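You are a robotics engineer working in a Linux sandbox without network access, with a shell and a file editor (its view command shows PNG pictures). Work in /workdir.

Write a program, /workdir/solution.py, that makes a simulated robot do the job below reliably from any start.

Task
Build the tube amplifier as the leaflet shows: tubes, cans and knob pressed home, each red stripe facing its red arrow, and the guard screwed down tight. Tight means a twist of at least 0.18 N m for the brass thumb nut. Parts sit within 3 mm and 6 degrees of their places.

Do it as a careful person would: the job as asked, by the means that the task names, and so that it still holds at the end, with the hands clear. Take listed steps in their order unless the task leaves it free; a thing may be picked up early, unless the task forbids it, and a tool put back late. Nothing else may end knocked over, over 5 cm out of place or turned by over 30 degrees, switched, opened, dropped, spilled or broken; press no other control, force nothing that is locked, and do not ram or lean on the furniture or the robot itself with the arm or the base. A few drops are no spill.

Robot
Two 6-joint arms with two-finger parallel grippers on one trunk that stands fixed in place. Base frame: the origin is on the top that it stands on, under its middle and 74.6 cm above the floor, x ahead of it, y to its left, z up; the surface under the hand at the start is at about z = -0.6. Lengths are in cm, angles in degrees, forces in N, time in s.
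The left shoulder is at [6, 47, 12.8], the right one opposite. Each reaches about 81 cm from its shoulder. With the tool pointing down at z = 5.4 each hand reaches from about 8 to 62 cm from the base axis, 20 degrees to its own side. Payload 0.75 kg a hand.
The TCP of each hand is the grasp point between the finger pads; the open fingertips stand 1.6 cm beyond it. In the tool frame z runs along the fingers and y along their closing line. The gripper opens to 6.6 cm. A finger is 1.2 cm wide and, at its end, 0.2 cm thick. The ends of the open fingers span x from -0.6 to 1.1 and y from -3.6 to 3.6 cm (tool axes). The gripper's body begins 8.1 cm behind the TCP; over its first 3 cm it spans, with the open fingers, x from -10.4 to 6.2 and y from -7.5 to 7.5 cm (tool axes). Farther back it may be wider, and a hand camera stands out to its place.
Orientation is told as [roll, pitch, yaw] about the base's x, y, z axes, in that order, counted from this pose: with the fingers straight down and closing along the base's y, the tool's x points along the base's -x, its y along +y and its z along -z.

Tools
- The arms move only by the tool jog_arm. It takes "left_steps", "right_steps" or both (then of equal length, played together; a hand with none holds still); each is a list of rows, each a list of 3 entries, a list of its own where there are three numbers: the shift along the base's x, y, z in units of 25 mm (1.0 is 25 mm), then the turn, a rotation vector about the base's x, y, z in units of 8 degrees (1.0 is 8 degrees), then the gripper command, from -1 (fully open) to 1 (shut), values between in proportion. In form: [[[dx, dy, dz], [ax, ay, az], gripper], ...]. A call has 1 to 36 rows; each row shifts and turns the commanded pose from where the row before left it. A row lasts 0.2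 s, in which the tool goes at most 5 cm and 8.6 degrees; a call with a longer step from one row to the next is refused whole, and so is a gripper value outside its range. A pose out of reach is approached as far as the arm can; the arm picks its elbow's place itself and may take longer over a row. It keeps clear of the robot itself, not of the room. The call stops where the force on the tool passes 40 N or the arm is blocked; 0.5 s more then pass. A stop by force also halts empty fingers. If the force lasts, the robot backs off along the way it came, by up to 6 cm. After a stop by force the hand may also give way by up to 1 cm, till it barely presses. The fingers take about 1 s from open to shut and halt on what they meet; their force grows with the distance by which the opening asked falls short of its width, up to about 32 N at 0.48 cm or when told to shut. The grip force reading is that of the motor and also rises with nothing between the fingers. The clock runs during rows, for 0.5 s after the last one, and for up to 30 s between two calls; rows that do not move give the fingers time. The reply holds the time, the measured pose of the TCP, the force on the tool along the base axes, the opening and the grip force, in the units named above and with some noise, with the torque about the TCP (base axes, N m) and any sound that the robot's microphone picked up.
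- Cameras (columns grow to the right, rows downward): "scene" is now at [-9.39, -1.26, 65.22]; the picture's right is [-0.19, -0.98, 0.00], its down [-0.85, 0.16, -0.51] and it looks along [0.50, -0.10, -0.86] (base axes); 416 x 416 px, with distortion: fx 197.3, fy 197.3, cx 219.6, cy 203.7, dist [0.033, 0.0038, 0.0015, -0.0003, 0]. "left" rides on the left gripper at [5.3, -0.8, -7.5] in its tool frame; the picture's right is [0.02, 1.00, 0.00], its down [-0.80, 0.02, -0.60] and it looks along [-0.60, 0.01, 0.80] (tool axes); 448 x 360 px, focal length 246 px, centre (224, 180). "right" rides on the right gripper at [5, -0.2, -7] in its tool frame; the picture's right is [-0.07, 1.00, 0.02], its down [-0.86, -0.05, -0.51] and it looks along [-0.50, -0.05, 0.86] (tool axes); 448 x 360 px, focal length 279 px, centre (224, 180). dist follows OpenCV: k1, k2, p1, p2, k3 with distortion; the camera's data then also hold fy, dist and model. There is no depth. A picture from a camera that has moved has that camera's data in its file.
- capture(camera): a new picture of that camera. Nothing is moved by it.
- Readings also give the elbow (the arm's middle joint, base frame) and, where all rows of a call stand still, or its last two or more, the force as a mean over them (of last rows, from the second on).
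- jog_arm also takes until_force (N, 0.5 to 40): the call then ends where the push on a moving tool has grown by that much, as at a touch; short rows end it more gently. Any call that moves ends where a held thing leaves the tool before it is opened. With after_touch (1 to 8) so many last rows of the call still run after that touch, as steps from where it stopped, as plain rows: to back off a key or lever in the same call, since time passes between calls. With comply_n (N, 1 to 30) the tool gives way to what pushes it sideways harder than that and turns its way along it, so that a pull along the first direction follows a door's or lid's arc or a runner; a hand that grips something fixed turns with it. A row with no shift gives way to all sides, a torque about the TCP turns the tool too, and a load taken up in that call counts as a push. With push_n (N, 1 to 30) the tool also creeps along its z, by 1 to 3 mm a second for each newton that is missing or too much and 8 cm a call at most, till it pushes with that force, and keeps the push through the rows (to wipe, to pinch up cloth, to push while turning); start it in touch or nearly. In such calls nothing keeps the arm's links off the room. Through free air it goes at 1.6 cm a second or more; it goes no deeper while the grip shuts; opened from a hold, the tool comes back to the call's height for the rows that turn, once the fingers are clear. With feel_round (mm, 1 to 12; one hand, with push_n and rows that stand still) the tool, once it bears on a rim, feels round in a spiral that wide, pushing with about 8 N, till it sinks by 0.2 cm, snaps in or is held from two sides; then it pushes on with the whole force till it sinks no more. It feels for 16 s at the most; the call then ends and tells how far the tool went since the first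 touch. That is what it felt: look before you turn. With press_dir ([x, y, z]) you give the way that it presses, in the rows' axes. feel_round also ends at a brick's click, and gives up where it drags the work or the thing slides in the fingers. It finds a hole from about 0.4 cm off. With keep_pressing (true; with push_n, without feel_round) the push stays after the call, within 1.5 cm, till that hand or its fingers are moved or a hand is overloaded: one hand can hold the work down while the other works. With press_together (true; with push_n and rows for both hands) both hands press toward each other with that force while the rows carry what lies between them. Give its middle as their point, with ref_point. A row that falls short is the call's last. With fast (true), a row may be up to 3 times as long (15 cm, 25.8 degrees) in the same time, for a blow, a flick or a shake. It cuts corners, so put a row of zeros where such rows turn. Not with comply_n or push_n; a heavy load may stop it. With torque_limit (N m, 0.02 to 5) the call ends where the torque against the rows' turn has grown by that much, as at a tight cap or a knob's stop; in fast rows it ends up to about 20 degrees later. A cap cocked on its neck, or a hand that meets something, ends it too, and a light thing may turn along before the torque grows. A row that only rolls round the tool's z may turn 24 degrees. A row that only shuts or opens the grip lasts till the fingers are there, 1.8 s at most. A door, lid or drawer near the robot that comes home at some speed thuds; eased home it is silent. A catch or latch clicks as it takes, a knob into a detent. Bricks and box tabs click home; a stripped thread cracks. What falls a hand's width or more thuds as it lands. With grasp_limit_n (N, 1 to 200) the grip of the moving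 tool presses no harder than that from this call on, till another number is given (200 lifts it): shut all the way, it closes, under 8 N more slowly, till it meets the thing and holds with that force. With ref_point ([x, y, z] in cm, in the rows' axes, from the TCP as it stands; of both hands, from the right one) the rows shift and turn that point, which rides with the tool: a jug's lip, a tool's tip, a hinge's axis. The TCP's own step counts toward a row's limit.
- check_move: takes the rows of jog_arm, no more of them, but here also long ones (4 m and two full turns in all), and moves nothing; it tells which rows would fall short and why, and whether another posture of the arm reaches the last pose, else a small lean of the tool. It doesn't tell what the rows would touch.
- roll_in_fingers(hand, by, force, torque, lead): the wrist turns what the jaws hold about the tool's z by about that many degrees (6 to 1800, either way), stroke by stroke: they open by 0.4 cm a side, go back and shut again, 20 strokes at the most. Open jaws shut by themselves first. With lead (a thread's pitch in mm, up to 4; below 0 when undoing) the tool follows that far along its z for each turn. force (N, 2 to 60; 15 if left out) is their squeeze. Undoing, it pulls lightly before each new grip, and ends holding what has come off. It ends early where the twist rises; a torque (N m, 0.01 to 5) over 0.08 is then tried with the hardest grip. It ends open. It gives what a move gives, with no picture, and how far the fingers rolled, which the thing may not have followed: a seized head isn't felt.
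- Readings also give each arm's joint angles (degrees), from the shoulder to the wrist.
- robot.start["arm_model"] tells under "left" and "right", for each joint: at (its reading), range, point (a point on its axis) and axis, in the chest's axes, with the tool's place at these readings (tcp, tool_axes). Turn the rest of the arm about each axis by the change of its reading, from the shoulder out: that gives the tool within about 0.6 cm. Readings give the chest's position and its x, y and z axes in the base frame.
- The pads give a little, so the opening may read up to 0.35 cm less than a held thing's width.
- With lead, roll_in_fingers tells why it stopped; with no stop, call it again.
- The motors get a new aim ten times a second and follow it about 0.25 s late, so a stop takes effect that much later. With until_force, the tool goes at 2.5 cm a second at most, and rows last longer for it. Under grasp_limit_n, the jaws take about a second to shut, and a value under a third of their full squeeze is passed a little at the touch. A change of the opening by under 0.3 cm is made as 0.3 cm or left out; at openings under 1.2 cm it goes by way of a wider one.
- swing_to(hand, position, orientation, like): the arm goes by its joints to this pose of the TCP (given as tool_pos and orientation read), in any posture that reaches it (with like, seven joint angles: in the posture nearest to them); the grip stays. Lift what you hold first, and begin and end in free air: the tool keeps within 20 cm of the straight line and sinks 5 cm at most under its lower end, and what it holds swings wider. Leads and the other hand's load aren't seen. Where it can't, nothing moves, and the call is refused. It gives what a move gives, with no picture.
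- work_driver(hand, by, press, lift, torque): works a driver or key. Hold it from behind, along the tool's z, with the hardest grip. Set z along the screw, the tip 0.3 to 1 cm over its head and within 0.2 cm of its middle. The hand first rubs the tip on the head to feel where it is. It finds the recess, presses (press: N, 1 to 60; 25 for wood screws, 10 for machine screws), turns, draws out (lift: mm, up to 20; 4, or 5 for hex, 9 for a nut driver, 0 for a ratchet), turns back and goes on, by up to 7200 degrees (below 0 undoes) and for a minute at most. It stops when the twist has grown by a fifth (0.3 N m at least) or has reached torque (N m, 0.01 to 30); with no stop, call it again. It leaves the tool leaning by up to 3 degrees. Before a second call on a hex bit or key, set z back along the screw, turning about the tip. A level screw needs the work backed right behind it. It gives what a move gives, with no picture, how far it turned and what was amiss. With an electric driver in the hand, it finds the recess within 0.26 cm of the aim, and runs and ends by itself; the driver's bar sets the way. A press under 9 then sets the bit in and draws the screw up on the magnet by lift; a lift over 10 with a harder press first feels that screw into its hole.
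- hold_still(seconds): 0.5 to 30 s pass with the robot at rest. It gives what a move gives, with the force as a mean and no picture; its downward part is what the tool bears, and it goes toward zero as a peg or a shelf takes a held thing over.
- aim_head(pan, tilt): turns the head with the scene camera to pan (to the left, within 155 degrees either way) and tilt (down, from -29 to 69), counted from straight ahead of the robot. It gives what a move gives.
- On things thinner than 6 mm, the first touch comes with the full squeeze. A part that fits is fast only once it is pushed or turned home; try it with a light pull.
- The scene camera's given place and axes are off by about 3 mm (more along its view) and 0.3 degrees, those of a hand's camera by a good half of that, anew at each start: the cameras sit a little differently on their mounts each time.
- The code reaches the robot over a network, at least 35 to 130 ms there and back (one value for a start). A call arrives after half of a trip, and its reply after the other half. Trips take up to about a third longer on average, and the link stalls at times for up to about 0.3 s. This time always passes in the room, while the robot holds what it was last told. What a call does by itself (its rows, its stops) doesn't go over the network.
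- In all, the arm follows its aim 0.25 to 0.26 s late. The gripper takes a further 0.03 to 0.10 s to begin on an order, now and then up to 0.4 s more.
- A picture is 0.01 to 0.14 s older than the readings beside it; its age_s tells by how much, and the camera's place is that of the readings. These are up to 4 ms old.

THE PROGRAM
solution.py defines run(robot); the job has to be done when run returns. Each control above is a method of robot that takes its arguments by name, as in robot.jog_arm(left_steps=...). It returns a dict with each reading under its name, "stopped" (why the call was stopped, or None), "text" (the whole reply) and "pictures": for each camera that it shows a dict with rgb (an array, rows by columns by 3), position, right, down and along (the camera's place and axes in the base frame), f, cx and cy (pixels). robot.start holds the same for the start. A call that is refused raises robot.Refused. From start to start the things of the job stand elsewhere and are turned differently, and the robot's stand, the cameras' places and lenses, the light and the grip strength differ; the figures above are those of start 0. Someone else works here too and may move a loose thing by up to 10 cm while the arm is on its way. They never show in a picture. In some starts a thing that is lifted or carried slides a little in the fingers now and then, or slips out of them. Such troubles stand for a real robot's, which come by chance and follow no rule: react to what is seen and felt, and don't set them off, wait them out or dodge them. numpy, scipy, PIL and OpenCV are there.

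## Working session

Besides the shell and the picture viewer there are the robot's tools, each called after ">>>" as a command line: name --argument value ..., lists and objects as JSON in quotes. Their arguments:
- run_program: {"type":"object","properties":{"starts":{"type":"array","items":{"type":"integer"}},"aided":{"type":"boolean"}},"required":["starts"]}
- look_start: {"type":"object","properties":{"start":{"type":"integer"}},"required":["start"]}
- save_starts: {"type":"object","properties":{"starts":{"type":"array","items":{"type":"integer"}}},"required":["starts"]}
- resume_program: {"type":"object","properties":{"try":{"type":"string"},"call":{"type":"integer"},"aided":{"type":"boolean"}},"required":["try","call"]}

Start 0 reads:
clock: 0.0
left_tool_pos: [29.01, 1.13, 24.51]
left_orientation: [0.7, 0.3, 0.0]
left_force: [-1.4, 3.6, -1.0]
left_ft_torque: [-0.24, -0.16, 0.01]
left_opening: 6.59
left_grip_force: 0.0
left_joint angles: [63.4, 45.6, 0.0, 14.6, 0.0, 120.6, 63.3]
left_elbow: [17.5, 24.1, 29.6]
right_tool_pos: [36.74, -29.48, 24.63]
right_orientation: [-0.4, 0.5, 0.0]
right_force: [-0.4, 0.4, 0.2]
right_ft_torque: [0.0, 0.01, 0.0]
right_opening: 6.59
right_grip_force: 0.1
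right_joint angles: [29.7, -0.6, 0.0, 87.3, -0.1, 94.0, 29.6]
right_elbow: [10.88, -44.2, 42.91]
chest position: [0.01, 0.02, 12.79]
chest axes: [[1.0, 0.0003, 0.0], [-0.0003, 1.0, 0.0], [0.0, 0.0, 1.0]]
head pan, tilt: [-10.8, 59.4]
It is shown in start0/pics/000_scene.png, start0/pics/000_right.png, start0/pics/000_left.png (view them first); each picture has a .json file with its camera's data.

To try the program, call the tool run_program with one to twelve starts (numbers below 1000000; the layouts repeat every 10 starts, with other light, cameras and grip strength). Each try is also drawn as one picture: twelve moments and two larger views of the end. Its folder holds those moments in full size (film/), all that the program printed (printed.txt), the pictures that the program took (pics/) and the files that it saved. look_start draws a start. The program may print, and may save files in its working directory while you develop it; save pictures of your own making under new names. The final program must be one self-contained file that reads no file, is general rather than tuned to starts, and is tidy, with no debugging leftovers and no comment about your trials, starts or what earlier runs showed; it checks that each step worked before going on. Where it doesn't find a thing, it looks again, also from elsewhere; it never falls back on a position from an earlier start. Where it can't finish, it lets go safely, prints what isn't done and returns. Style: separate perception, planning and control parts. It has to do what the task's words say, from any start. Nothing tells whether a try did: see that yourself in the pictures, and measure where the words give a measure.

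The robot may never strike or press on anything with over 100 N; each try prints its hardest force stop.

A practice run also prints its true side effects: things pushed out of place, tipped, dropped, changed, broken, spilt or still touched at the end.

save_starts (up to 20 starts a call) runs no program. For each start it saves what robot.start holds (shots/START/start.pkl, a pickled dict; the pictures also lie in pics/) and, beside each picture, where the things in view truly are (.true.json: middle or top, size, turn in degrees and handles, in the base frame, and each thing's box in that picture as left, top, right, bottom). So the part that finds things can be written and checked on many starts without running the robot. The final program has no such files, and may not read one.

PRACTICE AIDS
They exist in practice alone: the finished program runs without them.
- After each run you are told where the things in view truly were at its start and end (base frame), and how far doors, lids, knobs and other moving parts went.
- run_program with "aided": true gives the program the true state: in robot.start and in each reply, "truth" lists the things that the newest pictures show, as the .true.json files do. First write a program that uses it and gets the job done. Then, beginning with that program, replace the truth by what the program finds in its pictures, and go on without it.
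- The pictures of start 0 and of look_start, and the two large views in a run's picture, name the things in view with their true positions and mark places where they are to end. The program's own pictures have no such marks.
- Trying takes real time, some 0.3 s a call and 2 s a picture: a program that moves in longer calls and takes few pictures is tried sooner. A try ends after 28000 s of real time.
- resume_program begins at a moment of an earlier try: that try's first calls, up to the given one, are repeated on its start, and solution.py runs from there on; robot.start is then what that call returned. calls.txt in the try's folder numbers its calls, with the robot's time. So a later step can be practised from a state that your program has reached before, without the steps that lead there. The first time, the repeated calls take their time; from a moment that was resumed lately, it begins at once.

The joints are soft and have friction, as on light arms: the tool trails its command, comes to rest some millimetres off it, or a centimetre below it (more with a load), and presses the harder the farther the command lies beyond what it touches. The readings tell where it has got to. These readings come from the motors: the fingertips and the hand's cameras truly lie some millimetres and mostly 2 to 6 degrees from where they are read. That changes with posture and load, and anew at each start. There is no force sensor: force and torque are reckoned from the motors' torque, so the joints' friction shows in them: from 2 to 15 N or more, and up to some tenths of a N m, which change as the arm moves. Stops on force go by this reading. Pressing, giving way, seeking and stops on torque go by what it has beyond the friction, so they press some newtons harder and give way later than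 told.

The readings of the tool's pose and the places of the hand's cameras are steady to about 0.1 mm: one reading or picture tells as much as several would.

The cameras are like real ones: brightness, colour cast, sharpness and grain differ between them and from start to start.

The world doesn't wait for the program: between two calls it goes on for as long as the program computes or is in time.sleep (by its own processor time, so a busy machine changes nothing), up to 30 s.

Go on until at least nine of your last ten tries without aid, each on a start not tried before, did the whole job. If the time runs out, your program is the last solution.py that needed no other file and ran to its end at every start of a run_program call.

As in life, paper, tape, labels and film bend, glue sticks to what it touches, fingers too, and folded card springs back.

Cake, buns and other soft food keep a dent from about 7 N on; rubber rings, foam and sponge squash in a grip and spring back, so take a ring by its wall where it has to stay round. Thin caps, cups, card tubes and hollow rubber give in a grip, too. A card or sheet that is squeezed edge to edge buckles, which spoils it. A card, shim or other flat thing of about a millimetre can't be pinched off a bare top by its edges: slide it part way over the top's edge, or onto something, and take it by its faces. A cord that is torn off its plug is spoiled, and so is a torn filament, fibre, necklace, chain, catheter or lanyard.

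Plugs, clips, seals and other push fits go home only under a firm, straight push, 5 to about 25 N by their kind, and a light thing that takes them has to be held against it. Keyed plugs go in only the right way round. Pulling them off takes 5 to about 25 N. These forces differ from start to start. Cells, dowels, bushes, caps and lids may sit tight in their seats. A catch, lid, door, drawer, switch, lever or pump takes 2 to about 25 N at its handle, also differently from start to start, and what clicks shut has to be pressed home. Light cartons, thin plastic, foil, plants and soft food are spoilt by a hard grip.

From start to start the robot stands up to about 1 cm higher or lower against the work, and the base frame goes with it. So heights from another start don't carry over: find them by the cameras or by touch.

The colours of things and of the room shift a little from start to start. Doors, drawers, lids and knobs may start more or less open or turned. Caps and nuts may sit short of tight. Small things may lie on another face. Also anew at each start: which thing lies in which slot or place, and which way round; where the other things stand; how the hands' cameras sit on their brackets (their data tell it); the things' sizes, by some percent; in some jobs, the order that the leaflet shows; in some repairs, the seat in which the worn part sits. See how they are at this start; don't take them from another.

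```bash
cd /workdir && ls -laR . | head -50 && cat start0/pics/*.json && nproc && free -g && python3 -c "import cv2, numpy, scipy; print(cv2.__version__, numpy.__version__, scipy.__version__)"
```

```text
.:
total 16
drwxr-xr-x  4 agent agent 4096 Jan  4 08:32 .
drwxr-xr-x 22 root  root  4096 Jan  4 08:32 ..
drwxr-xr-x  2 agent agent 4096 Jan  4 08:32 pics
drwxr-xr-x  3 agent agent 4096 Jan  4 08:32 start0

./pics:
total 8
drwxr-xr-x 2 agent agent 4096 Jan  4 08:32 .
drwxr-xr-x 4 agent agent 4096 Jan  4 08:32 ..

./start0:
total 12
drwxr-xr-x 3 agent agent 4096 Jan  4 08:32 .
drwxr-xr-x 4 agent agent 4096 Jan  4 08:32 ..
drwxr-xr-x 2 agent agent 4096 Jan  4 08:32 pics

./start0/pics:
total 828
drwxr-xr-x 2 agent agent   4096 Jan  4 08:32 .
drwxr-xr-x 3 agent agent   4096 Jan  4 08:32 ..
-rw-r--r-- 1 agent agent    191 Jan  1  1970 000_left.json
-rw-r--r-- 1 agent agent 257191 Jan  1  1970 000_left.png
-rw-r--r-- 1 agent agent    197 Jan  1  1970 000_right.json
-rw-r--r-- 1 agent agent 248844 Jan  1  1970 000_right.png
-rw-r--r-- 1 agent agent    270 Jan  1  1970 000_scene.json
-rw-r--r-- 1 agent agent 318736 Jan  1  1970 000_scene.png
{"position": [23.78, 0.21, 32.05], "right": [-0.0184, 0.9998, 0.0086], "down": [0.7989, 0.0095, 0.6012], "along": [0.601, 0.018, -0.799], "f": 245.9, "cx": 224.0, "cy": 180.0, "age_s": 0.047}{"position": [31.81, -29.58, 31.7], "right": [0.0676, 0.9974, -0.0242], "down": [0.8646, -0.0465, 0.5002], "along": [0.4979, -0.0547, -0.8656], "f": 279.2, "cx": 224.0, "cy": 180.0, "age_s": 0.025}{"position": [-9.39, -1.26, 65.22], "right": [-0.187, -0.9824, 0.0], "down": [-0.8458, 0.161, -0.5086], "along": [0.4996, -0.0951, -0.861], "f": 197.3, "cx": 219.6, "cy": 203.7, "fy": 197.3, "dist": [0.033, 0.0038, 0.0015, -0.0003, 0], "model": "radial", "age_s":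 0.036}2
               total        used        free      shared  buff/cache   available
Mem:               3           0           3           0           0           3
Swap:              0           0           0
4.12.0 2.3.5 1.16.1
```

View /workdir/start0/pics/000_scene.png

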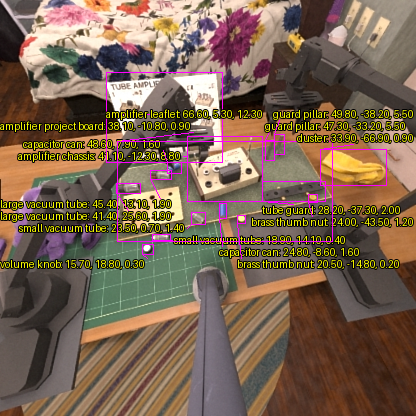

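View /workdir/start0/pics/000_right.png

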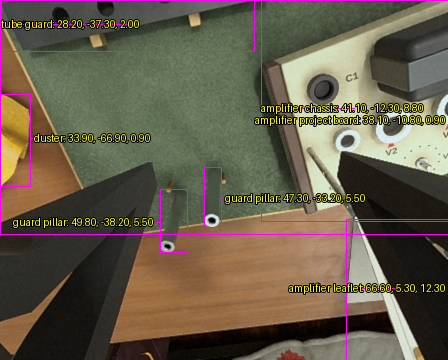

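View /workdir/start0/pics/000_left.png

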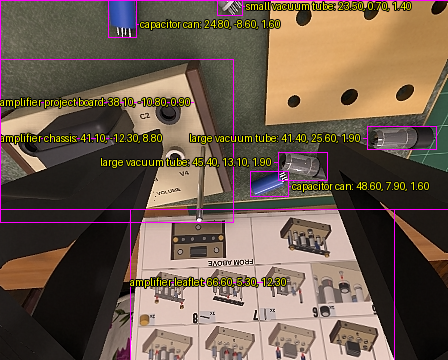

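>>> save_starts --starts '[0,1,2,3,4,5,6,7,8,9,10,11,12,13,14,15,16,17,18,19]'

```text
shots/0: start.pkl, pics/000_scene.true.json, pics/000_right.true.json, pics/000_left.true.json
shots/1: start.pkl, pics/000_scene.true.json, pics/000_right.true.json, pics/000_left.true.json
shots/2: start.pkl, pics/000_scene.true.json, pics/000_right.true.json, pics/000_left.true.json
shots/3: start.pkl, pics/000_scene.true.json, pics/000_right.true.json, pics/000_left.true.json
shots/4: start.pkl, pics/000_scene.true.json, pics/000_right.true.json, pics/000_left.true.json
shots/5: start.pkl, pics/000_scene.true.json, pics/000_right.true.json, pics/000_left.true.json
shots/6: start.pkl, pics/000_scene.true.json, pics/000_right.true.json, pics/000_left.true.json
shots/7: start.pkl, pics/000_scene.true.json, pics/000_right.true.json, pics/000_left.true.json
shots/8: start.pkl, pics/000_scene.true.json, pics/000_right.true.json, pics/000_left.true.json
shots/9: start.pkl, pics/000_scene.true.json, pics/000_right.true.json, pics/000_left.true.json
shots/10: start.pkl, pics/000_scene.true.json, pics/000_right.true.json, pics/000_left.true.json
shots/11: start.pkl, pics/000_scene.true.json, pics/000_right.true.json, pics/000_left.true.json
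shots/12: start.pkl, pics/000_scene.true.json, pics/000_right.true.json, pics/000_left.true.json
shots/13: start.pkl, pics/000_scene.true.json, pics/000_right.true.json, pics/000_left.true.json
shots/14: start.pkl, pics/000_scene.true.json, pics/000_right.true.json, pics/000_left.true.json
shots/15: start.pkl, pics/000_scene.true.json, pics/000_right.true.json, pics/000_left.true.json
shots/16: start.pkl, pics/000_scene.true.json, pics/000_right.true.json, pics/000_left.true.json
shots/17: start.pkl, pics/000_scene.true.json, pics/000_right.true.json, pics/000_left.true.json
shots/18: start.pkl, pics/000_scene.true.json, pics/000_right.true.json, pics/000_left.true.json
shots/19: start.pkl, pics/000_scene.true.json, pics/000_right.true.json, pics/000_left.true.json
```

```bash
cd /workdir && ls -R shots/0 && cat shots/0/pics/000_scene.true.json && python3 -c "
import pickle
d=pickle.load(open('shots/0/start.pkl','rb'))
for k,v in d.items():
    if k=='pictures':
        for c,p in v.items(): print(c,{kk:(vv.shape if kk=='rgb' else vv) for kk,vv in p.items()})
    else: print(k,':',v)
"
```

```text
shots/0:
pics
start.pkl

shots/0/pics:
000_left.json
000_left.png
000_left.true.json
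000_right.json
000_right.png
000_right.true.json
000_scene.json
000_scene.png
000_scene.true.json
{"time_s": 0.0, "things": [{"name": "amplifier chassis", "centre": [41.1, -12.3, 8.8], "size": [25.5, 17.2, 16.8], "yaw": 102.0, "tilt": 0, "foot_top_z": [0.4, 17.2], "box": [187, 136, 262, 201]}, {"name": "guard pillar", "centre": [47.3, -33.2, 5.5], "size": [1.5, 1.4, 10.3], "yaw": -23.0, "tilt": 0, "foot_top_z": [0.4, 10.7], "box": [265, 140, 274, 160]}, {"name": "guard pillar", "centre": [49.8, -38.2, 5.5], "size": [1.5, 1.4, 10.3], "yaw": 105.0, "tilt": 0, "foot_top_z": [0.4, 10.7], "box": [274, 134, 284, 154]}, {"name": "tube guard", "centre": [28.2, -37.3, 2.0], "size": [24.1, 3.9, 0.5], "yaw": 92.0, "tilt": 0, "foot_top_z": [1.8, 2.3], "box": [262, 181, 325, 201]}, {"name": "large vacuum tube", "centre": [45.4, 13.1, 1.9], "size": [3.2, 3.2, 8.6], "yaw": 160.0, "tilt": 92, "foot_top_z": [-0.2, 4.1], "box": [150, 170, 171, 179]}, {"name": "large vacuum tube", "centre": [41.4, 25.6, 1.9], "size": [3.2, 3.2, 8.6], "yaw": -1.0, "tilt": 92, "foot_top_z": [-0.4, 4.3], "box": [116, 183, 140, 193]}, {"name": "small vacuum tube", "centre": [23.5, 0.7, 1.4], "size": [2.1, 2.1, 6.2], "yaw": -48.0, "tilt": 90, "foot_top_z": [0.0, 2.9], "box": [191, 212, 205, 224]}, {"name": "small vacuum tube", "centre": [18.9, 14.1, 0.4], "size": [2.1, 2.1, 6.2], "yaw": 175.0, "tilt": 90, "foot_top_z": [-0.8, 1.6], "box": [152, 234, 170, 240]}, {"name": "capacitor can", "centre": [48.6, 7.9, 1.6], "size": [2.5, 2.5, 5.6], "yaw": 26.0, "tilt": 90, "foot_top_z": [0.0, 3.3], "box": [167, 162, 181, 173]}, {"name": "capacitor can", "centre": [24.8, -8.6, 1.6], "size": [2.5, 2.5, 5.6], "yaw": 79.0, "tilt": 90, "foot_top_z": [0.4, 2.9], "box": [219, 203, 226, 218]}, {"name": "brass thumb nut", "centre":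 [24.0, -43.5, 1.2], "size": [2.6, 2.6, 1.6], "yaw": -147.0, "tilt": 0, "foot_top_z": [0.4, 2.0], "box": [308, 194, 317, 202]}, {"name": "brass thumb nut", "centre": [20.5, -14.8, 0.2], "size": [2.6, 2.6, 1.6], "yaw": -1.0, "tilt": 0, "foot_top_z": [-0.6, 1.0], "box": [237, 215, 245, 223]}, {"name": "volume knob", "centre": [15.7, 18.8, 0.3], "size": [3.0, 3.0, 1.8], "yaw": 43.0, "tilt": 0, "foot_top_z": [-0.6, 1.2], "box": [142, 244, 153, 254]}, {"name": "amplifier project board", "centre": [38.1, -10.8, 0.9], "size": [81.0, 32.6, 3.0], "yaw": -88.0, "tilt": 0, "foot_top_z": [-0.6, 2.4], "box": [117, 141, 332, 241]}, {"name": "amplifier leaflet", "centre": [66.6, 5.3, 12.3], "size": [40.7, 18.6, 25.7], "yaw": -90.0, "tilt": 0, "foot_top_z": [-0.6, 25.1], "box": [106, 72, 222, 162]}, {"name": "duster", "centre": [33.9, -66.9, 0.9], "corners": [[46.6, -63.3, -0.4], [36.3, -53.1, -0.3], [26.3, -68.7, 1.3], [30.3, -77.0, 1.5]], "top_z": 5.6, "own_corners": [[28.1, -65.1, 0.6], [29.0, -73.2, -0.5], [41.8, -60.1, -0.5], [36.3, -53.1, -0.3]], "lies_open": 0.32, "box": [320, 149, 386, 185]}]}stopped : None
text : clock: 0.0
left_tool_pos: [29.01, 1.13, 24.51]
left_orientation: [0.7, 0.3, 0.0]
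left_force: [-1.4, 3.6, -1.0]
left_ft_torque: [-0.24, -0.16, 0.01]
left_opening: 6.59
left_grip_force: 0.0
left_joint angles: [63.4, 45.6, 0.0, 14.6, 0.0, 120.6, 63.3]
left_elbow: [17.5, 24.1, 29.6]
right_tool_pos: [36.74, -29.48, 24.63]
right_orientation: [-0.4, 0.5, 0.0]
right_force: [-0.4, 0.4, 0.2]
right_ft_torque: [0.0, 0.01, 0.0]
right_opening: 6.59
right_grip_force: 0.1
right_joint angles: [29.7, -0.6, 0.0, 87.3, -0.1, 94.0, 29.6]
right_elbow: [10.88, -44.2, 42.91]
chest position: [0.01, 0.02, 12.79]
chest axes: [[1.0, 0.0003, 0.0], [-0.0003, 1.0, 0.0], [0.0, 0.0, 1.0]]
head pan, tilt: [-10.8, 59.4]
clock : 0.0
left_tool_pos : [29.01, 1.13, 24.51]
left_orientation : [0.7, 0.3, 0.0]
left_force : [-1.4, 3.6, -1.0]
left_ft_torque : [-0.24, -0.16, 0.01]
left_opening : 6.59
left_grip_force : 0.0
left_joint angles : [63.4, 45.6, 0.0, 14.6, 0.0, 120.6, 63.3]
left_elbow : [17.5, 24.1, 29.6]
right_tool_pos : [36.74, -29.48, 24.63]
right_orientation : [-0.4, 0.5, 0.0]
right_force : [-0.4, 0.4, 0.2]
right_ft_torque : [0.0, 0.01, 0.0]
right_opening : 6.59
right_grip_force : 0.1
right_joint angles : [29.7, -0.6, 0.0, 87.3, -0.1, 94.0, 29.6]
right_elbow : [10.88, -44.2, 42.91]
chest position : [0.01, 0.02, 12.79]
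chest axes : [[1.0, 0.0003, 0.0], [-0.0003, 1.0, 0.0], [0.0, 0.0, 1.0]]
head pan, tilt : [-10.8, 59.4]
scene {'position': array([-9.39, -1.26, 65.22]), 'right': array([-0.187 , -0.9824,  0.    ]), 'down': array([-0.8458,  0.161 , -0.5086]), 'along': array([ 0.4996, -0.0951, -0.861 ]), 'f': 197.3, 'cx': 219.6, 'cy': 203.7, 'fy': 197.3, 'dist': array([ 0.033 ,  0.0038,  0.0015, -0.0003,  0.    ]), 'model': 'radial', 'age_s': 0.036, 'rgb': (416, 416, 3)}
right {'position': array([ 31.81, -29.58,  31.7 ]), 'right': array([ 0.0676,  0.9974, -0.0242]), 'down': array([ 0.8646, -0.0465,  0.5002]), 'along': array([ 0.4979, -0.0547, -0.8656]), 'f': 279.2, 'cx': 224.0, 'cy': 180.0, 'age_s': 0.025, 'rgb': (360, 448, 3)}
left {'position': array([23.78,  0.21, 32.05]), 'right': array([-0.0184,  0.9998,  0.0086]), 'down': array([0.7989, 0.0095, 0.6012]), 'along': array([ 0.601,  0.018, -0.799]), 'f': 245.9, 'cx': 224.0, 'cy': 180.0, 'age_s': 0.047, 'rgb': (360, 448, 3)}
arm_model : {'left': {'at': [63.35, 45.57, 0.0, 14.6, 0.02, 120.62, 63.33], 'range': [[-175.0, 175.0], [-104.0, 70.0], [0.0, 0.0], [2.0, 178.0], [-175.0, 175.0], [-105.0, 126.0], [-175.0, 175.0]], 'point': [[6.0, 47.0, -4.8], [6.0, 47.0, 0.0], [6.0, 47.0, 0.0], [17.48, 24.13, 16.75], [25.26, 8.62, 26.7], [29.15, 0.87, 31.67], [29.08, 0.99, 21.2]], 'axis': [[0.0, 0.0, -1.0], [0.8938, 0.4485, 0.0], [0.0, 0.0, 0.0], [0.8938, 0.4485, 0.0], [-0.3891, 0.7753, -0.4975], [0.8939, 0.4483, -0.0004], [0.0065, -0.0121, 0.9999]], 'slides': [False, False, False, False, False, False, False], 'tcp': [29.03, 1.11, 11.7], 'tool_axes': [[-1.0, -0.0002, 0.0057], [-0.0001, 0.9999, 0.0121], [-0.0057, 0.0121, -0.9999]]}, 'right': {'at': [29.72, -0.6, 0.0, 87.27, -0.07, 93.99, 29.64], 'range': [[-175.0, 175.0], [-104.0, 70.0], [0.0, 0.0], [2.0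, 178.0], [-175.0, 175.0], [-105.0, 126.0], [-175.0, 175.0]], 'point': [[6.0, -47.0, -4.8], [6.0, -47.0, 0.0], [6.0, -47.0, 0.0], [10.9, -44.2, 30.06], [28.24, -34.31, 31.23], [36.91, -29.36, 31.81], [36.81, -29.43, 21.34]], 'axis': [[0.0, 0.0, 1.0], [-0.4958, 0.8685, 0.0], [0.0, 0.0, 0.0], [-0.4958, 0.8685, 0.0], [0.867, 0.4949, 0.0582], [-0.4957, 0.8685, -0.0012], [-0.0094, -0.0068, -0.9999]], 'slides': [False, False, False, False, False, False, False], 'tcp': [36.73, -29.49, 11.84], 'tool_axes': [[-1.0, -0.0006, 0.0086], [-0.0006, 1.0, -0.0067], [-0.0086, -0.0068, -0.9999]]}}
```

```bash
cd /workdir && python3 -c "
import json
for s in range(20):
    print('=== ',s)
    T={}
    for c in ['scene']:
        for t in json.load(open(f'shots/{s}/pics/000_{c}.true.json'))['things']:
            print('  ',t['name'],t['centre'],t.get('size'),t.get('yaw'),t.get('tilt'),t.get('foot_top_z'), {k:v for k,v in t.items() if k not in ('name','centre','size','yaw','tilt','foot_top_z','box','corners','own_corners')})
" > truth.txt; head -190 truth.txt
python3 -c "
from PIL import Image
W=Image.new('RGB',(3*660,4*440))
for s in range(10):
    im=Image.open(f'shots/{s}/pics/000_scene.png').crop((60,50,390,270)).resize((660,440),Image.LANCZOS)
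    W.paste(im,((s%3)*660,(s//3)*440))
W.save('/tmp/m.png')
"
```

```text
===  0
   amplifier chassis [41.1, -12.3, 8.8] [25.5, 17.2, 16.8] 102.0 0 [0.4, 17.2] {}
   guard pillar [47.3, -33.2, 5.5] [1.5, 1.4, 10.3] -23.0 0 [0.4, 10.7] {}
   guard pillar [49.8, -38.2, 5.5] [1.5, 1.4, 10.3] 105.0 0 [0.4, 10.7] {}
   tube guard [28.2, -37.3, 2.0] [24.1, 3.9, 0.5] 92.0 0 [1.8, 2.3] {}
   large vacuum tube [45.4, 13.1, 1.9] [3.2, 3.2, 8.6] 160.0 92 [-0.2, 4.1] {}
   large vacuum tube [41.4, 25.6, 1.9] [3.2, 3.2, 8.6] -1.0 92 [-0.4, 4.3] {}
   small vacuum tube [23.5, 0.7, 1.4] [2.1, 2.1, 6.2] -48.0 90 [0.0, 2.9] {}
   small vacuum tube [18.9, 14.1, 0.4] [2.1, 2.1, 6.2] 175.0 90 [-0.8, 1.6] {}
   capacitor can [48.6, 7.9, 1.6] [2.5, 2.5, 5.6] 26.0 90 [0.0, 3.3] {}
   capacitor can [24.8, -8.6, 1.6] [2.5, 2.5, 5.6] 79.0 90 [0.4, 2.9] {}
   brass thumb nut [24.0, -43.5, 1.2] [2.6, 2.6, 1.6] -147.0 0 [0.4, 2.0] {}
   brass thumb nut [20.5, -14.8, 0.2] [2.6, 2.6, 1.6] -1.0 0 [-0.6, 1.0] {}
   volume knob [15.7, 18.8, 0.3] [3.0, 3.0, 1.8] 43.0 0 [-0.6, 1.2] {}
   amplifier project board [38.1, -10.8, 0.9] [81.0, 32.6, 3.0] -88.0 0 [-0.6, 2.4] {}
   amplifier leaflet [66.6, 5.3, 12.3] [40.7, 18.6, 25.7] -90.0 0 [-0.6, 25.1] {}
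   duster [33.9, -66.9, 0.9] None None None None {'top_z': 5.6, 'lies_open': 0.32}
===  1
   amplifier chassis [37.2, 10.9, 9.0] [25.7, 17.3, 17.0] 156.0 0 [0.5, 17.5] {}
   guard pillar [41.0, -14.2, 5.7] [1.5, 1.4, 10.4] 109.0 0 [0.5, 10.9] {}
   guard pillar [45.6, -18.6, 5.7] [1.5, 1.4, 10.4] -167.0 0 [0.5, 10.9] {}
   tube guard [23.6, -18.2, 2.2] [24.3, 4.0, 0.5] 90.0 0 [1.9, 2.4] {}
   large vacuum tube [42.3, 25.3, 2.1] [3.2, 3.2, 8.7] 79.0 92 [0.1, 4.0] {}
   large vacuum tube [40.3, 43.5, 2.1] [3.2, 3.2, 8.7] -29.0 92 [-0.2, 4.4] {}
   small vacuum tube [14.5, 30.4, 0.6] [2.1, 2.1, 6.3] 51.0 90 [-0.7, 1.8] {}
   small vacuum tube [23.8, 23.6, 1.6] [2.1, 2.1, 6.3] -83.0 90 [0.1, 3.0] {}
   capacitor can [38.5, 36.8, 1.8] [2.5, 2.5, 5.7] -142.0 90 [0.2, 3.3] {}
   capacitor can [15.6, 25.8, 0.7] [2.5, 2.5, 5.7] 139.0 90 [-0.7, 2.2] {}
   brass thumb nut [14.9, -22.4, 0.3] [2.6, 2.6, 1.6] -30.0 0 [-0.5, 1.1] {}
   brass thumb nut [31.4, -19.8, 1.3] [2.6, 2.6, 1.6] -70.0 0 [0.5, 2.1] {}
   volume knob [13.3, 10.2, 0.4] [3.0, 3.0, 1.8] 10.0 0 [-0.5, 1.3] {}
   duster [28.4, -47.8, 1.0] None None None None {'top_z': 5.7, 'lies_open': 0.32}
   amplifier project board [34.6, 8.2, 1.0] [81.7, 32.9, 3.0] -90.0 0 [-0.5, 2.5] {}
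   amplifier leaflet [63.8, 24.4, 13.5] [44.2, 20.3, 27.9] -91.0 0 [-0.5, 27.4] {}
===  2
   amplifier chassis [40.1, 6.2, 8.4] [23.9, 16.1, 15.8] -95.0 0 [0.5, 16.3] {}
   guard pillar [42.8, -17.5, 5.3] [1.4, 1.3, 9.6] 75.0 0 [0.5, 10.1] {}
   guard pillar [41.1, -22.3, 5.3] [1.4, 1.3, 9.6] 106.0 0 [0.5, 10.1] {}
   tube guard [24.6, -18.4, 2.1] [22.6, 3.7, 0.5] 86.0 0 [1.8, 2.3] {}
   large vacuum tube [44.3, 28.0, 1.9] [3.0, 3.0, 8.0] -92.0 92 [0.1, 3.8] {}
   large vacuum tube [47.9, 36.8, 1.9] [3.0, 3.0, 8.0] 128.0 92 [0.1, 3.8] {}
   small vacuum tube [20.5, 18.2, 0.8] [1.9, 1.9, 5.8] -106.0 98 [-0.9, 2.6] {}
   small vacuum tube [26.8, 18.9, 1.5] [1.9, 1.9, 5.8] -173.0 90 [0.3, 2.6] {}
   capacitor can [42.2, 23.6, 1.7] [2.3, 2.3, 5.3] -29.0 90 [0.1, 3.3] {}
   capacitor can [19.6, 26.8, 0.8] [2.3, 2.3, 5.3] 109.0 90 [-0.4, 1.9] {}
   brass thumb nut [15.3, 0.1, 0.3] [2.4, 2.4, 1.5] 156.0 0 [-0.4, 1.1] {}
   brass thumb nut [26.1, 1.9, 1.3] [2.4, 2.4, 1.5] 43.0 0 [0.5, 2.0] {}
   volume knob [22.0, 6.0, 1.4] [2.8, 2.8, 1.7] -142.0 0 [0.5, 2.2] {}
   amplifier project board [37.0, 5.2, 1.0] [75.9, 30.5, 2.8] -95.0 0 [-0.4, 2.4] {}
===  3
   amplifier chassis [37.6, 17.2, 8.7] [25.2, 17.0, 16.6] -92.0 0 [0.4, 17.0] {}
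   guard pillar [40.2, -2.8, 5.5] [1.5, 1.4, 10.1] 65.0 0 [0.4, 10.6] {}
   guard pillar [43.8, -11.2, 5.5] [1.5, 1.4, 10.1] -150.0 0 [0.4, 10.6] {}
   tube guard [22.9, -8.1, 2.0] [23.8, 3.9, 0.5] 88.0 0 [1.8, 2.3] {}
   large vacuum tube [43.7, 54.0, 1.9] [3.1, 3.1, 8.5] -40.0 92 [0.2, 3.6] {}
   large vacuum tube [45.5, 43.7, 1.9] [3.1, 3.1, 8.5] 22.0 92 [0.0, 3.9] {}
   small vacuum tube [21.6, 24.9, 1.4] [2.0, 2.0, 6.1] -79.0 90 [0.0, 2.9] {}
   small vacuum tube [17.3, 56.2, 0.5] [2.0, 2.0, 6.1] 149.0 90 [-0.6, 1.5] {}
   capacitor can [39.8, 32.8, 1.6] [2.4, 2.4, 5.6] -24.0 90 [-0.1, 3.4] {}
   capacitor can [20.1, 20.5, 1.6] [2.4, 2.4, 5.6] -100.0 90 [0.2, 3.1] {}
   brass thumb nut [15.6, -8.4, 0.2] [2.5, 2.5, 1.6] 134.0 0 [-0.6, 1.0] {}
   brass thumb nut [14.1, 7.7, 0.2] [2.5, 2.5, 1.6] -42.0 0 [-0.6, 1.0] {}
   volume knob [16.1, 31.7, 0.3] [2.9, 2.9, 1.8] -7.0 0 [-0.6, 1.2] {}
   duster [26.3, -38.4, 0.9] None None None None {'top_z': 5.6, 'lies_open': 0.32}
   amplifier project board [34.7, 17.3, 0.9] [79.9, 32.2, 2.9] -92.0 0 [-0.6, 2.4] {}
===  4
   amplifier chassis [40.2, 12.2, 8.4] [24.7, 16.6, 16.3] -85.0 0 [0.3, 16.6] {}
   guard pillar [45.1, -14.6, 5.2] [1.4, 1.4, 10.0] -15.0 0 [0.3, 10.2] {}
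   guard pillar [43.5, -21.6, 5.2] [1.4, 1.4, 10.0] -178.0 0 [0.3, 10.2] {}
   tube guard [26.5, -17.4, 1.8] [23.3, 3.8, 0.5] 88.0 0 [1.6, 2.1] {}
   large vacuum tube [43.9, 31.0, 1.7] [3.1, 3.1, 8.3] 31.0 92 [-0.2, 3.6] {}
   large vacuum tube [41.0, 47.1, 1.6] [3.1, 3.1, 8.3] 131.0 75 [-1.0, 4.3] {}
   small vacuum tube [17.2, 19.8, 0.3] [2.0, 2.0, 6.0] -140.0 90 [-1.0, 1.6] {}
   small vacuum tube [15.2, 28.8, 0.3] [2.0, 2.0, 6.0] -14.0 90 [-0.7, 1.3] {}
   capacitor can [46.4, 35.9, 1.5] [2.4, 2.4, 5.5] -68.0 90 [-0.2, 3.1] {}
   capacitor can [18.1, 15.4, 0.5] [2.4, 2.4, 5.5] -1.0 90 [-0.7, 1.7] {}
   brass thumb nut [38.2, -28.1, 1.0] [2.5, 2.5, 1.5] -40.0 0 [0.3, 1.8] {}
   brass thumb nut [32.1, -20.4, 1.0] [2.5, 2.5, 1.5] 139.0 0 [0.3, 1.8] {}
   volume knob [24.0, 10.1, 1.1] [2.9, 2.9, 1.7] 81.0 0 [0.3, 2.0] {}
   duster [30.9, -48.2, 0.8] None None None None {'top_z': 5.5, 'lies_open': 0.32}
   amplifier project board [36.9, 7.7, 0.7] [78.5, 31.6, 2.9] -90.0 0 [-0.7, 2.2] {}
   amplifier leaflet [66.2, 25.9, 13.0] [43.5, 19.9, 27.5] -90.0 0 [-0.7, 26.8] {}
===  5
   amplifier chassis [40.9, -8.7, 8.7] [25.6, 17.3, 16.9] -86.0 0 [0.3, 17.2] {}
   guard pillar [46.6, -27.9, 5.4] [1.5, 1.4, 10.3] -93.0 0 [0.3, 10.6] {}
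   guard pillar [45.2, -37.8, 5.4] [1.5, 1.4, 10.3] -92.0 0 [0.3, 10.6] {}
   tube guard [26.3, -33.8, 1.9] [24.2, 4.0, 0.5] 90.0 0 [1.7, 2.2] {}
   large vacuum tube [43.8, 29.1, 1.8] [3.2, 3.2, 8.6] -81.0 92 [-0.5, 4.1] {}
   large vacuum tube [48.2, 13.3, 1.8] [3.2, 3.2, 8.6] 85.0 92 [-0.2, 3.8] {}
   small vacuum tube [19.0, 6.4, 0.8] [2.1, 2.1, 6.3] -86.0 104 [-1.3, 2.9] {}
   small vacuum tube [17.0, -9.4, 0.3] [2.1, 2.1, 6.3] -76.0 90 [-0.7, 1.4] {}
   capacitor can [42.9, 21.8, 1.5] [2.5, 2.5, 5.7] 48.0 90 [0.2, 2.8] {}
   capacitor can [24.9, -9.3, 1.5] [2.5, 2.5, 5.7] -101.0 90 [0.2, 2.9] {}
   brass thumb nut [17.9, -15.0, 0.1] [2.6, 2.6, 1.6] -152.0 0 [-0.7, 0.9] {}
   brass thumb nut [35.1, -40.6, 1.1] [2.6, 2.6, 1.6] 2.0 0 [0.3, 1.9] {}
   volume knob [18.3, 3.2, 0.2] [3.0, 3.0, 1.8] -13.0 0 [-0.7, 1.1] {}
   amplifier project board [37.5, -7.7, 0.8] [81.4, 32.8, 3.0] -90.0 0 [-0.7, 2.3] {}
   amplifier leaflet [66.5, 11.6, 13.3] [44.5, 20.4, 28.1] -89.0 0 [-0.7, 27.4] {}
===  6
   amplifier chassis [44.0, 18.8, 9.0] [24.8, 16.7, 16.4] -77.0 0 [0.8, 17.1] {}
   guard pillar [45.8, -5.1, 5.8] [1.4, 1.4, 10.0] -138.0 0 [0.8, 10.8] {}
   guard pillar [43.5, -11.1, 5.8] [1.4, 1.4, 10.0] 70.0 0 [0.8, 10.8] {}
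   tube guard [23.8, -7.9, 2.4] [23.4, 3.8, 0.5] -94.0 0 [2.1, 2.6] {}
   large vacuum tube [45.7, 42.5, 2.3] [3.1, 3.1, 8.4] 171.0 92 [0.3, 4.2] {}
   large vacuum tube [51.6, 38.1, 2.3] [3.1, 3.1, 8.4] -28.0 92 [0.4, 4.2] {}
   small vacuum tube [23.4, 37.7, 0.8] [2.0, 2.0, 6.0] -167.0 90 [-0.4, 2.0] {}
   small vacuum tube [18.1, 56.7, 0.8] [2.0, 2.0, 6.0] -14.0 90 [-0.5, 2.2] {}
   capacitor can [49.2, 50.1, 2.0] [2.4, 2.4, 5.5] 66.0 90 [0.4, 3.6] {}
   capacitor can [23.2, 59.2, 1.0] [2.4, 2.4, 5.5] 112.0 90 [-0.6, 2.7] {}
   brass thumb nut [19.3, -8.6, 1.6] [2.5, 2.5, 1.5] -132.0 0 [0.8, 2.3] {}
   brass thumb nut [24.0, 14.4, 1.6] [2.5, 2.5, 1.5] -154.0 0 [0.8, 2.3] {}
   volume knob [19.7, 36.8, 0.7] [2.9, 2.9, 1.7] -107.0 0 [-0.2, 1.6] {}
   amplifier project board [38.5, 15.2, 1.3] [78.7, 31.7, 2.9] -99.0 0 [-0.2, 2.7] {}
   duster [25.6, -39.5, 1.3] None None None None {'top_z': 6.0, 'lies_open': 0.32}
   amplifier leaflet [69.8, 29.8, 13.6] [43.4, 19.9, 27.4] -97.0 0 [-0.2, 27.3] {}
===  7
   amplifier chassis [39.6, 7.5, 8.4] [24.0, 16.2, 15.9] -88.0 0 [0.5, 16.3] {}
   guard pillar [46.5, -17.7, 5.3] [1.4, 1.3, 9.7] -43.0 0 [0.5, 10.1] {}
   guard pillar [44.4, -21.4, 5.3] [1.4, 1.3, 9.7] 165.0 0 [0.5, 10.1] {}
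   tube guard [27.7, -18.6, 2.0] [22.7, 3.7, 0.5] 91.0 0 [1.8, 2.2] {}
   large vacuum tube [44.7, 42.8, 1.8] [3.0, 3.0, 8.1] -6.0 94 [-0.2, 3.9] {}
   large vacuum tube [36.8, 31.6, 5.0] [3.0, 3.0, 8.1] 45.0 0 [0.9, 9.0] {}
   small vacuum tube [12.0, 24.5, 0.5] [2.0, 2.0, 5.9] 2.0 90 [-0.6, 1.6] {}
   small vacuum tube [21.3, 5.5, 1.0] [2.0, 2.0, 5.9] -142.0 75 [-0.9, 2.9] {}
   capacitor can [44.2, 32.2, 1.6] [2.3, 2.3, 5.3] -136.0 90 [0.2, 3.0] {}
   capacitor can [18.9, 9.8, 0.7] [2.3, 2.3, 5.3] -129.0 90 [-0.9, 2.3] {}
   brass thumb nut [18.4, -23.3, 0.3] [2.4, 2.4, 1.5] 5.0 0 [-0.5, 1.0] {}
   brass thumb nut [20.6, -5.0, 0.3] [2.4, 2.4, 1.5] -40.0 0 [-0.5, 1.0] {}
   volume knob [22.5, 41.9, 0.9] [2.8, 2.8, 1.7] -41.0 28 [-0.7, 2.6] {}
   duster [31.5, -50.3, 1.0] None None None None {'top_z': 5.7, 'lies_open': 0.32}
   amplifier project board [38.3, 5.6, 0.9] [76.3, 30.7, 2.8] -91.0 0 [-0.5, 2.3] {}
===  8
   amplifier chassis [42.5, 6.3, 8.8] [25.0, 16.8, 16.5] 104.0 0 [0.6, 17.1] {}
   guard pillar [48.2, -17.3, 5.6] [1.5, 1.4, 10.1] -92.0 0 [0.6, 10.6] {}
   guard pillar [46.4, -23.6, 5.6] [1.5, 1.4, 10.1] 92.0 0 [0.6, 10.6] {}
   tube guard [28.3, -23.7, 2.2] [23.6, 3.9, 0.5] 93.0 0 [1.9, 2.4] {}
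   large vacuum tube [40.4, 28.4, 2.1] [3.1, 3.1, 8.4] 159.0 92 [0.1, 4.0] {}
   large vacuum tube [42.6, 36.8, 2.1] [3.1, 3.1, 8.4] 171.0 92 [-0.2, 4.4] {}
   small vacuum tube [23.8, 16.1, 1.6] [2.0, 2.0, 6.1] -112.0 90 [0.2, 3.0] {}
   small vacuum tube [19.1, 20.6, 1.1] [2.0, 2.0, 6.1] -32.0 106 [-0.9, 3.1] {}
   capacitor can [34.7, 22.7, 3.8] [2.4, 2.4, 5.5] -25.0 0 [1.1, 6.6] {}
   capacitor can [17.2, 34.5, 0.8] [2.4, 2.4, 5.5] -110.0 90 [-0.4, 2.0] {}
   brass thumb nut [39.9, -18.0, 1.3] [2.5, 2.5, 1.5] 167.0 0 [0.6, 2.1] {}
   brass thumb nut [33.2, -33.5, 1.3] [2.5, 2.5, 1.5] 33.0 0 [0.6, 2.1] {}
   volume knob [15.4, 25.6, 0.5] [2.9, 2.9, 1.7] -108.0 0 [-0.4, 1.3] {}
   duster [34.3, -53.7, 1.1] None None None None {'top_z': 5.8, 'lies_open': 0.32}
   amplifier project board [37.7, 2.5, 1.1] [79.4, 31.9, 2.9] -87.0 0 [-0.4, 2.5] {}
   purple band t-shirt [29.6, 61.7, 4.0] None None None None {'top_z': 12.8, 'lies_open': 0.13, 'neck': [42.6, 59.4, 0.1]}
===  9
   amplifier chassis [39.0, -3.4, 8.7] [23.9, 16.1, 15.8] -91.0 0 [0.8, 16.6] {}
   guard pillar [44.2, -22.4, 5.6] [1.4, 1.3, 9.6] 106.0 0 [0.8, 10.5] {}
   guard pillar [39.4, -28.9, 5.6] [1.4, 1.3, 9.6] 22.0 0 [0.8, 10.5] {}
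   tube guard [23.5, -26.3, 2.4] [22.6, 3.7, 0.5] 62.0 0 [2.1, 2.6] {}
   large vacuum tube [36.9, 11.3, 2.2] [3.0, 3.0, 8.1] -99.0 92 [0.0, 4.4] {}
   large vacuum tube [39.5, 25.4, 2.2] [3.0, 3.0, 8.1] 173.0 92 [0.4, 4.1] {}
   small vacuum tube [22.9, 7.2, 1.8] [1.9, 1.9, 5.8] -15.0 90 [0.7, 2.9] {}
   small vacuum tube [17.0, 6.5, 0.9] [1.9, 1.9, 5.8] -78.0 90 [-0.1, 1.8] {}
   capacitor can [43.3, 16.7, 2.0] [2.3, 2.3, 5.3] 149.0 90 [0.7, 3.2] {}
   capacitor can [18.5, 24.7, 1.1] [2.3, 2.3, 5.3] -165.0 90 [-0.6, 2.7] {}
   brass thumb nut [27.4, -32.4, 1.6] [2.4, 2.4, 1.5] 9.0 0 [0.8, 2.3] {}
   brass thumb nut [12.8, -29.9, 0.6] [2.4, 2.4, 1.5] 105.0 0 [-0.1, 1.4] {}
   volume knob [16.5, 15.3, 0.7] [2.8, 2.8, 1.7] -159.0 0 [-0.1, 1.6] {}
   amplifier project board [35.1, -2.0, 1.3] [76.0, 30.6, 2.8] -93.0 0 [-0.1, 2.7] {}
   amplifier leaflet [63.9, 13.3, 12.6] [40.3, 18.5, 25.5] -95.0 0 [-0.1, 25.4] {}
===  10
   amplifier chassis [41.1, -12.3, 8.8] [25.5, 17.2, 16.8] 102.0 0 [0.4, 17.2] {}
   guard pillar [47.3, -33.2, 5.5] [1.5, 1.4, 10.3] -23.0 0 [0.4, 10.7] {}
   guard pillar [49.8, -38.2, 5.5] [1.5, 1.4, 10.3] 105.0 0 [0.4, 10.7] {}
   tube guard [28.2, -37.3, 2.0] [24.1, 3.9, 0.5] 92.0 0 [1.8, 2.3] {}
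   large vacuum tube [45.4, 13.1, 1.9] [3.2, 3.2, 8.6] 160.0 92 [-0.2, 4.1] {}
   large vacuum tube [41.4, 25.6, 1.9] [3.2, 3.2, 8.6] -1.0 92 [-0.4, 4.3] {}
   small vacuum tube [23.5, 0.7, 1.4] [2.1, 2.1, 6.2] -48.0 90 [0.0, 2.9] {}
   small vacuum tube [18.9, 14.1, 0.4] [2.1, 2.1, 6.2] 175.0 90 [-0.8, 1.6] {}
   capacitor can [48.6, 7.9, 1.6] [2.5, 2.5, 5.6] 26.0 90 [0.0, 3.3] {}
   capacitor can [24.8, -8.6, 1.6] [2.5, 2.5, 5.6] 79.0 90 [0.4, 2.9] {}
   brass thumb nut [24.0, -43.5, 1.2] [2.6, 2.6, 1.6] -147.0 0 [0.4, 2.0] {}
   brass thumb nut [20.5, -14.8, 0.2] [2.6, 2.6, 1.6] -1.0 0 [-0.6, 1.0] {}
   volume knob [15.7, 18.8, 0.3] [3.0, 3.0, 1.8] 43.0 0 [-0.6, 1.2] {}
   amplifier project board [38.1, -10.8, 0.9] [81.0, 32.6, 3.0] -88.0 0 [-0.6, 2.4] {}
   amplifier leaflet [66.6, 5.3, 12.3] [40.7, 18.6, 25.7] -90.0 0 [-0.6, 25.1] {}
===  11
   amplifier chassis [37.2, 10.9, 9.0] [25.7, 17.3, 17.0] 156.0 0 [0.5, 17.5] {}
   guard pillar [41.0, -14.2, 5.7] [1.5, 1.4, 10.4] 109.0 0 [0.5, 10.9] {}
   guard pillar [45.6, -18.6, 5.7] [1.5, 1.4, 10.4] -167.0 0 [0.5, 10.9] {}
   tube guard [23.6, -18.2, 2.2] [24.3, 4.0, 0.5] 90.0 0 [1.9, 2.4] {}
   large vacuum tube [42.3, 25.3, 2.1] [3.2, 3.2, 8.7] 79.0 92 [0.1, 4.0] {}
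   large vacuum tube [40.3, 43.5, 2.1] [3.2, 3.2, 8.7] -29.0 92 [-0.2, 4.4] {}
   small vacuum tube [14.5, 30.4, 0.6] [2.1, 2.1, 6.3] 51.0 90 [-0.7, 1.8] {}
   small vacuum tube [23.8, 23.6, 1.6] [2.1, 2.1, 6.3] -83.0 90 [0.1, 3.0] {}
   capacitor can [38.5, 36.8, 1.8] [2.5, 2.5, 5.7] -142.0 90 [0.2, 3.3] {}
```

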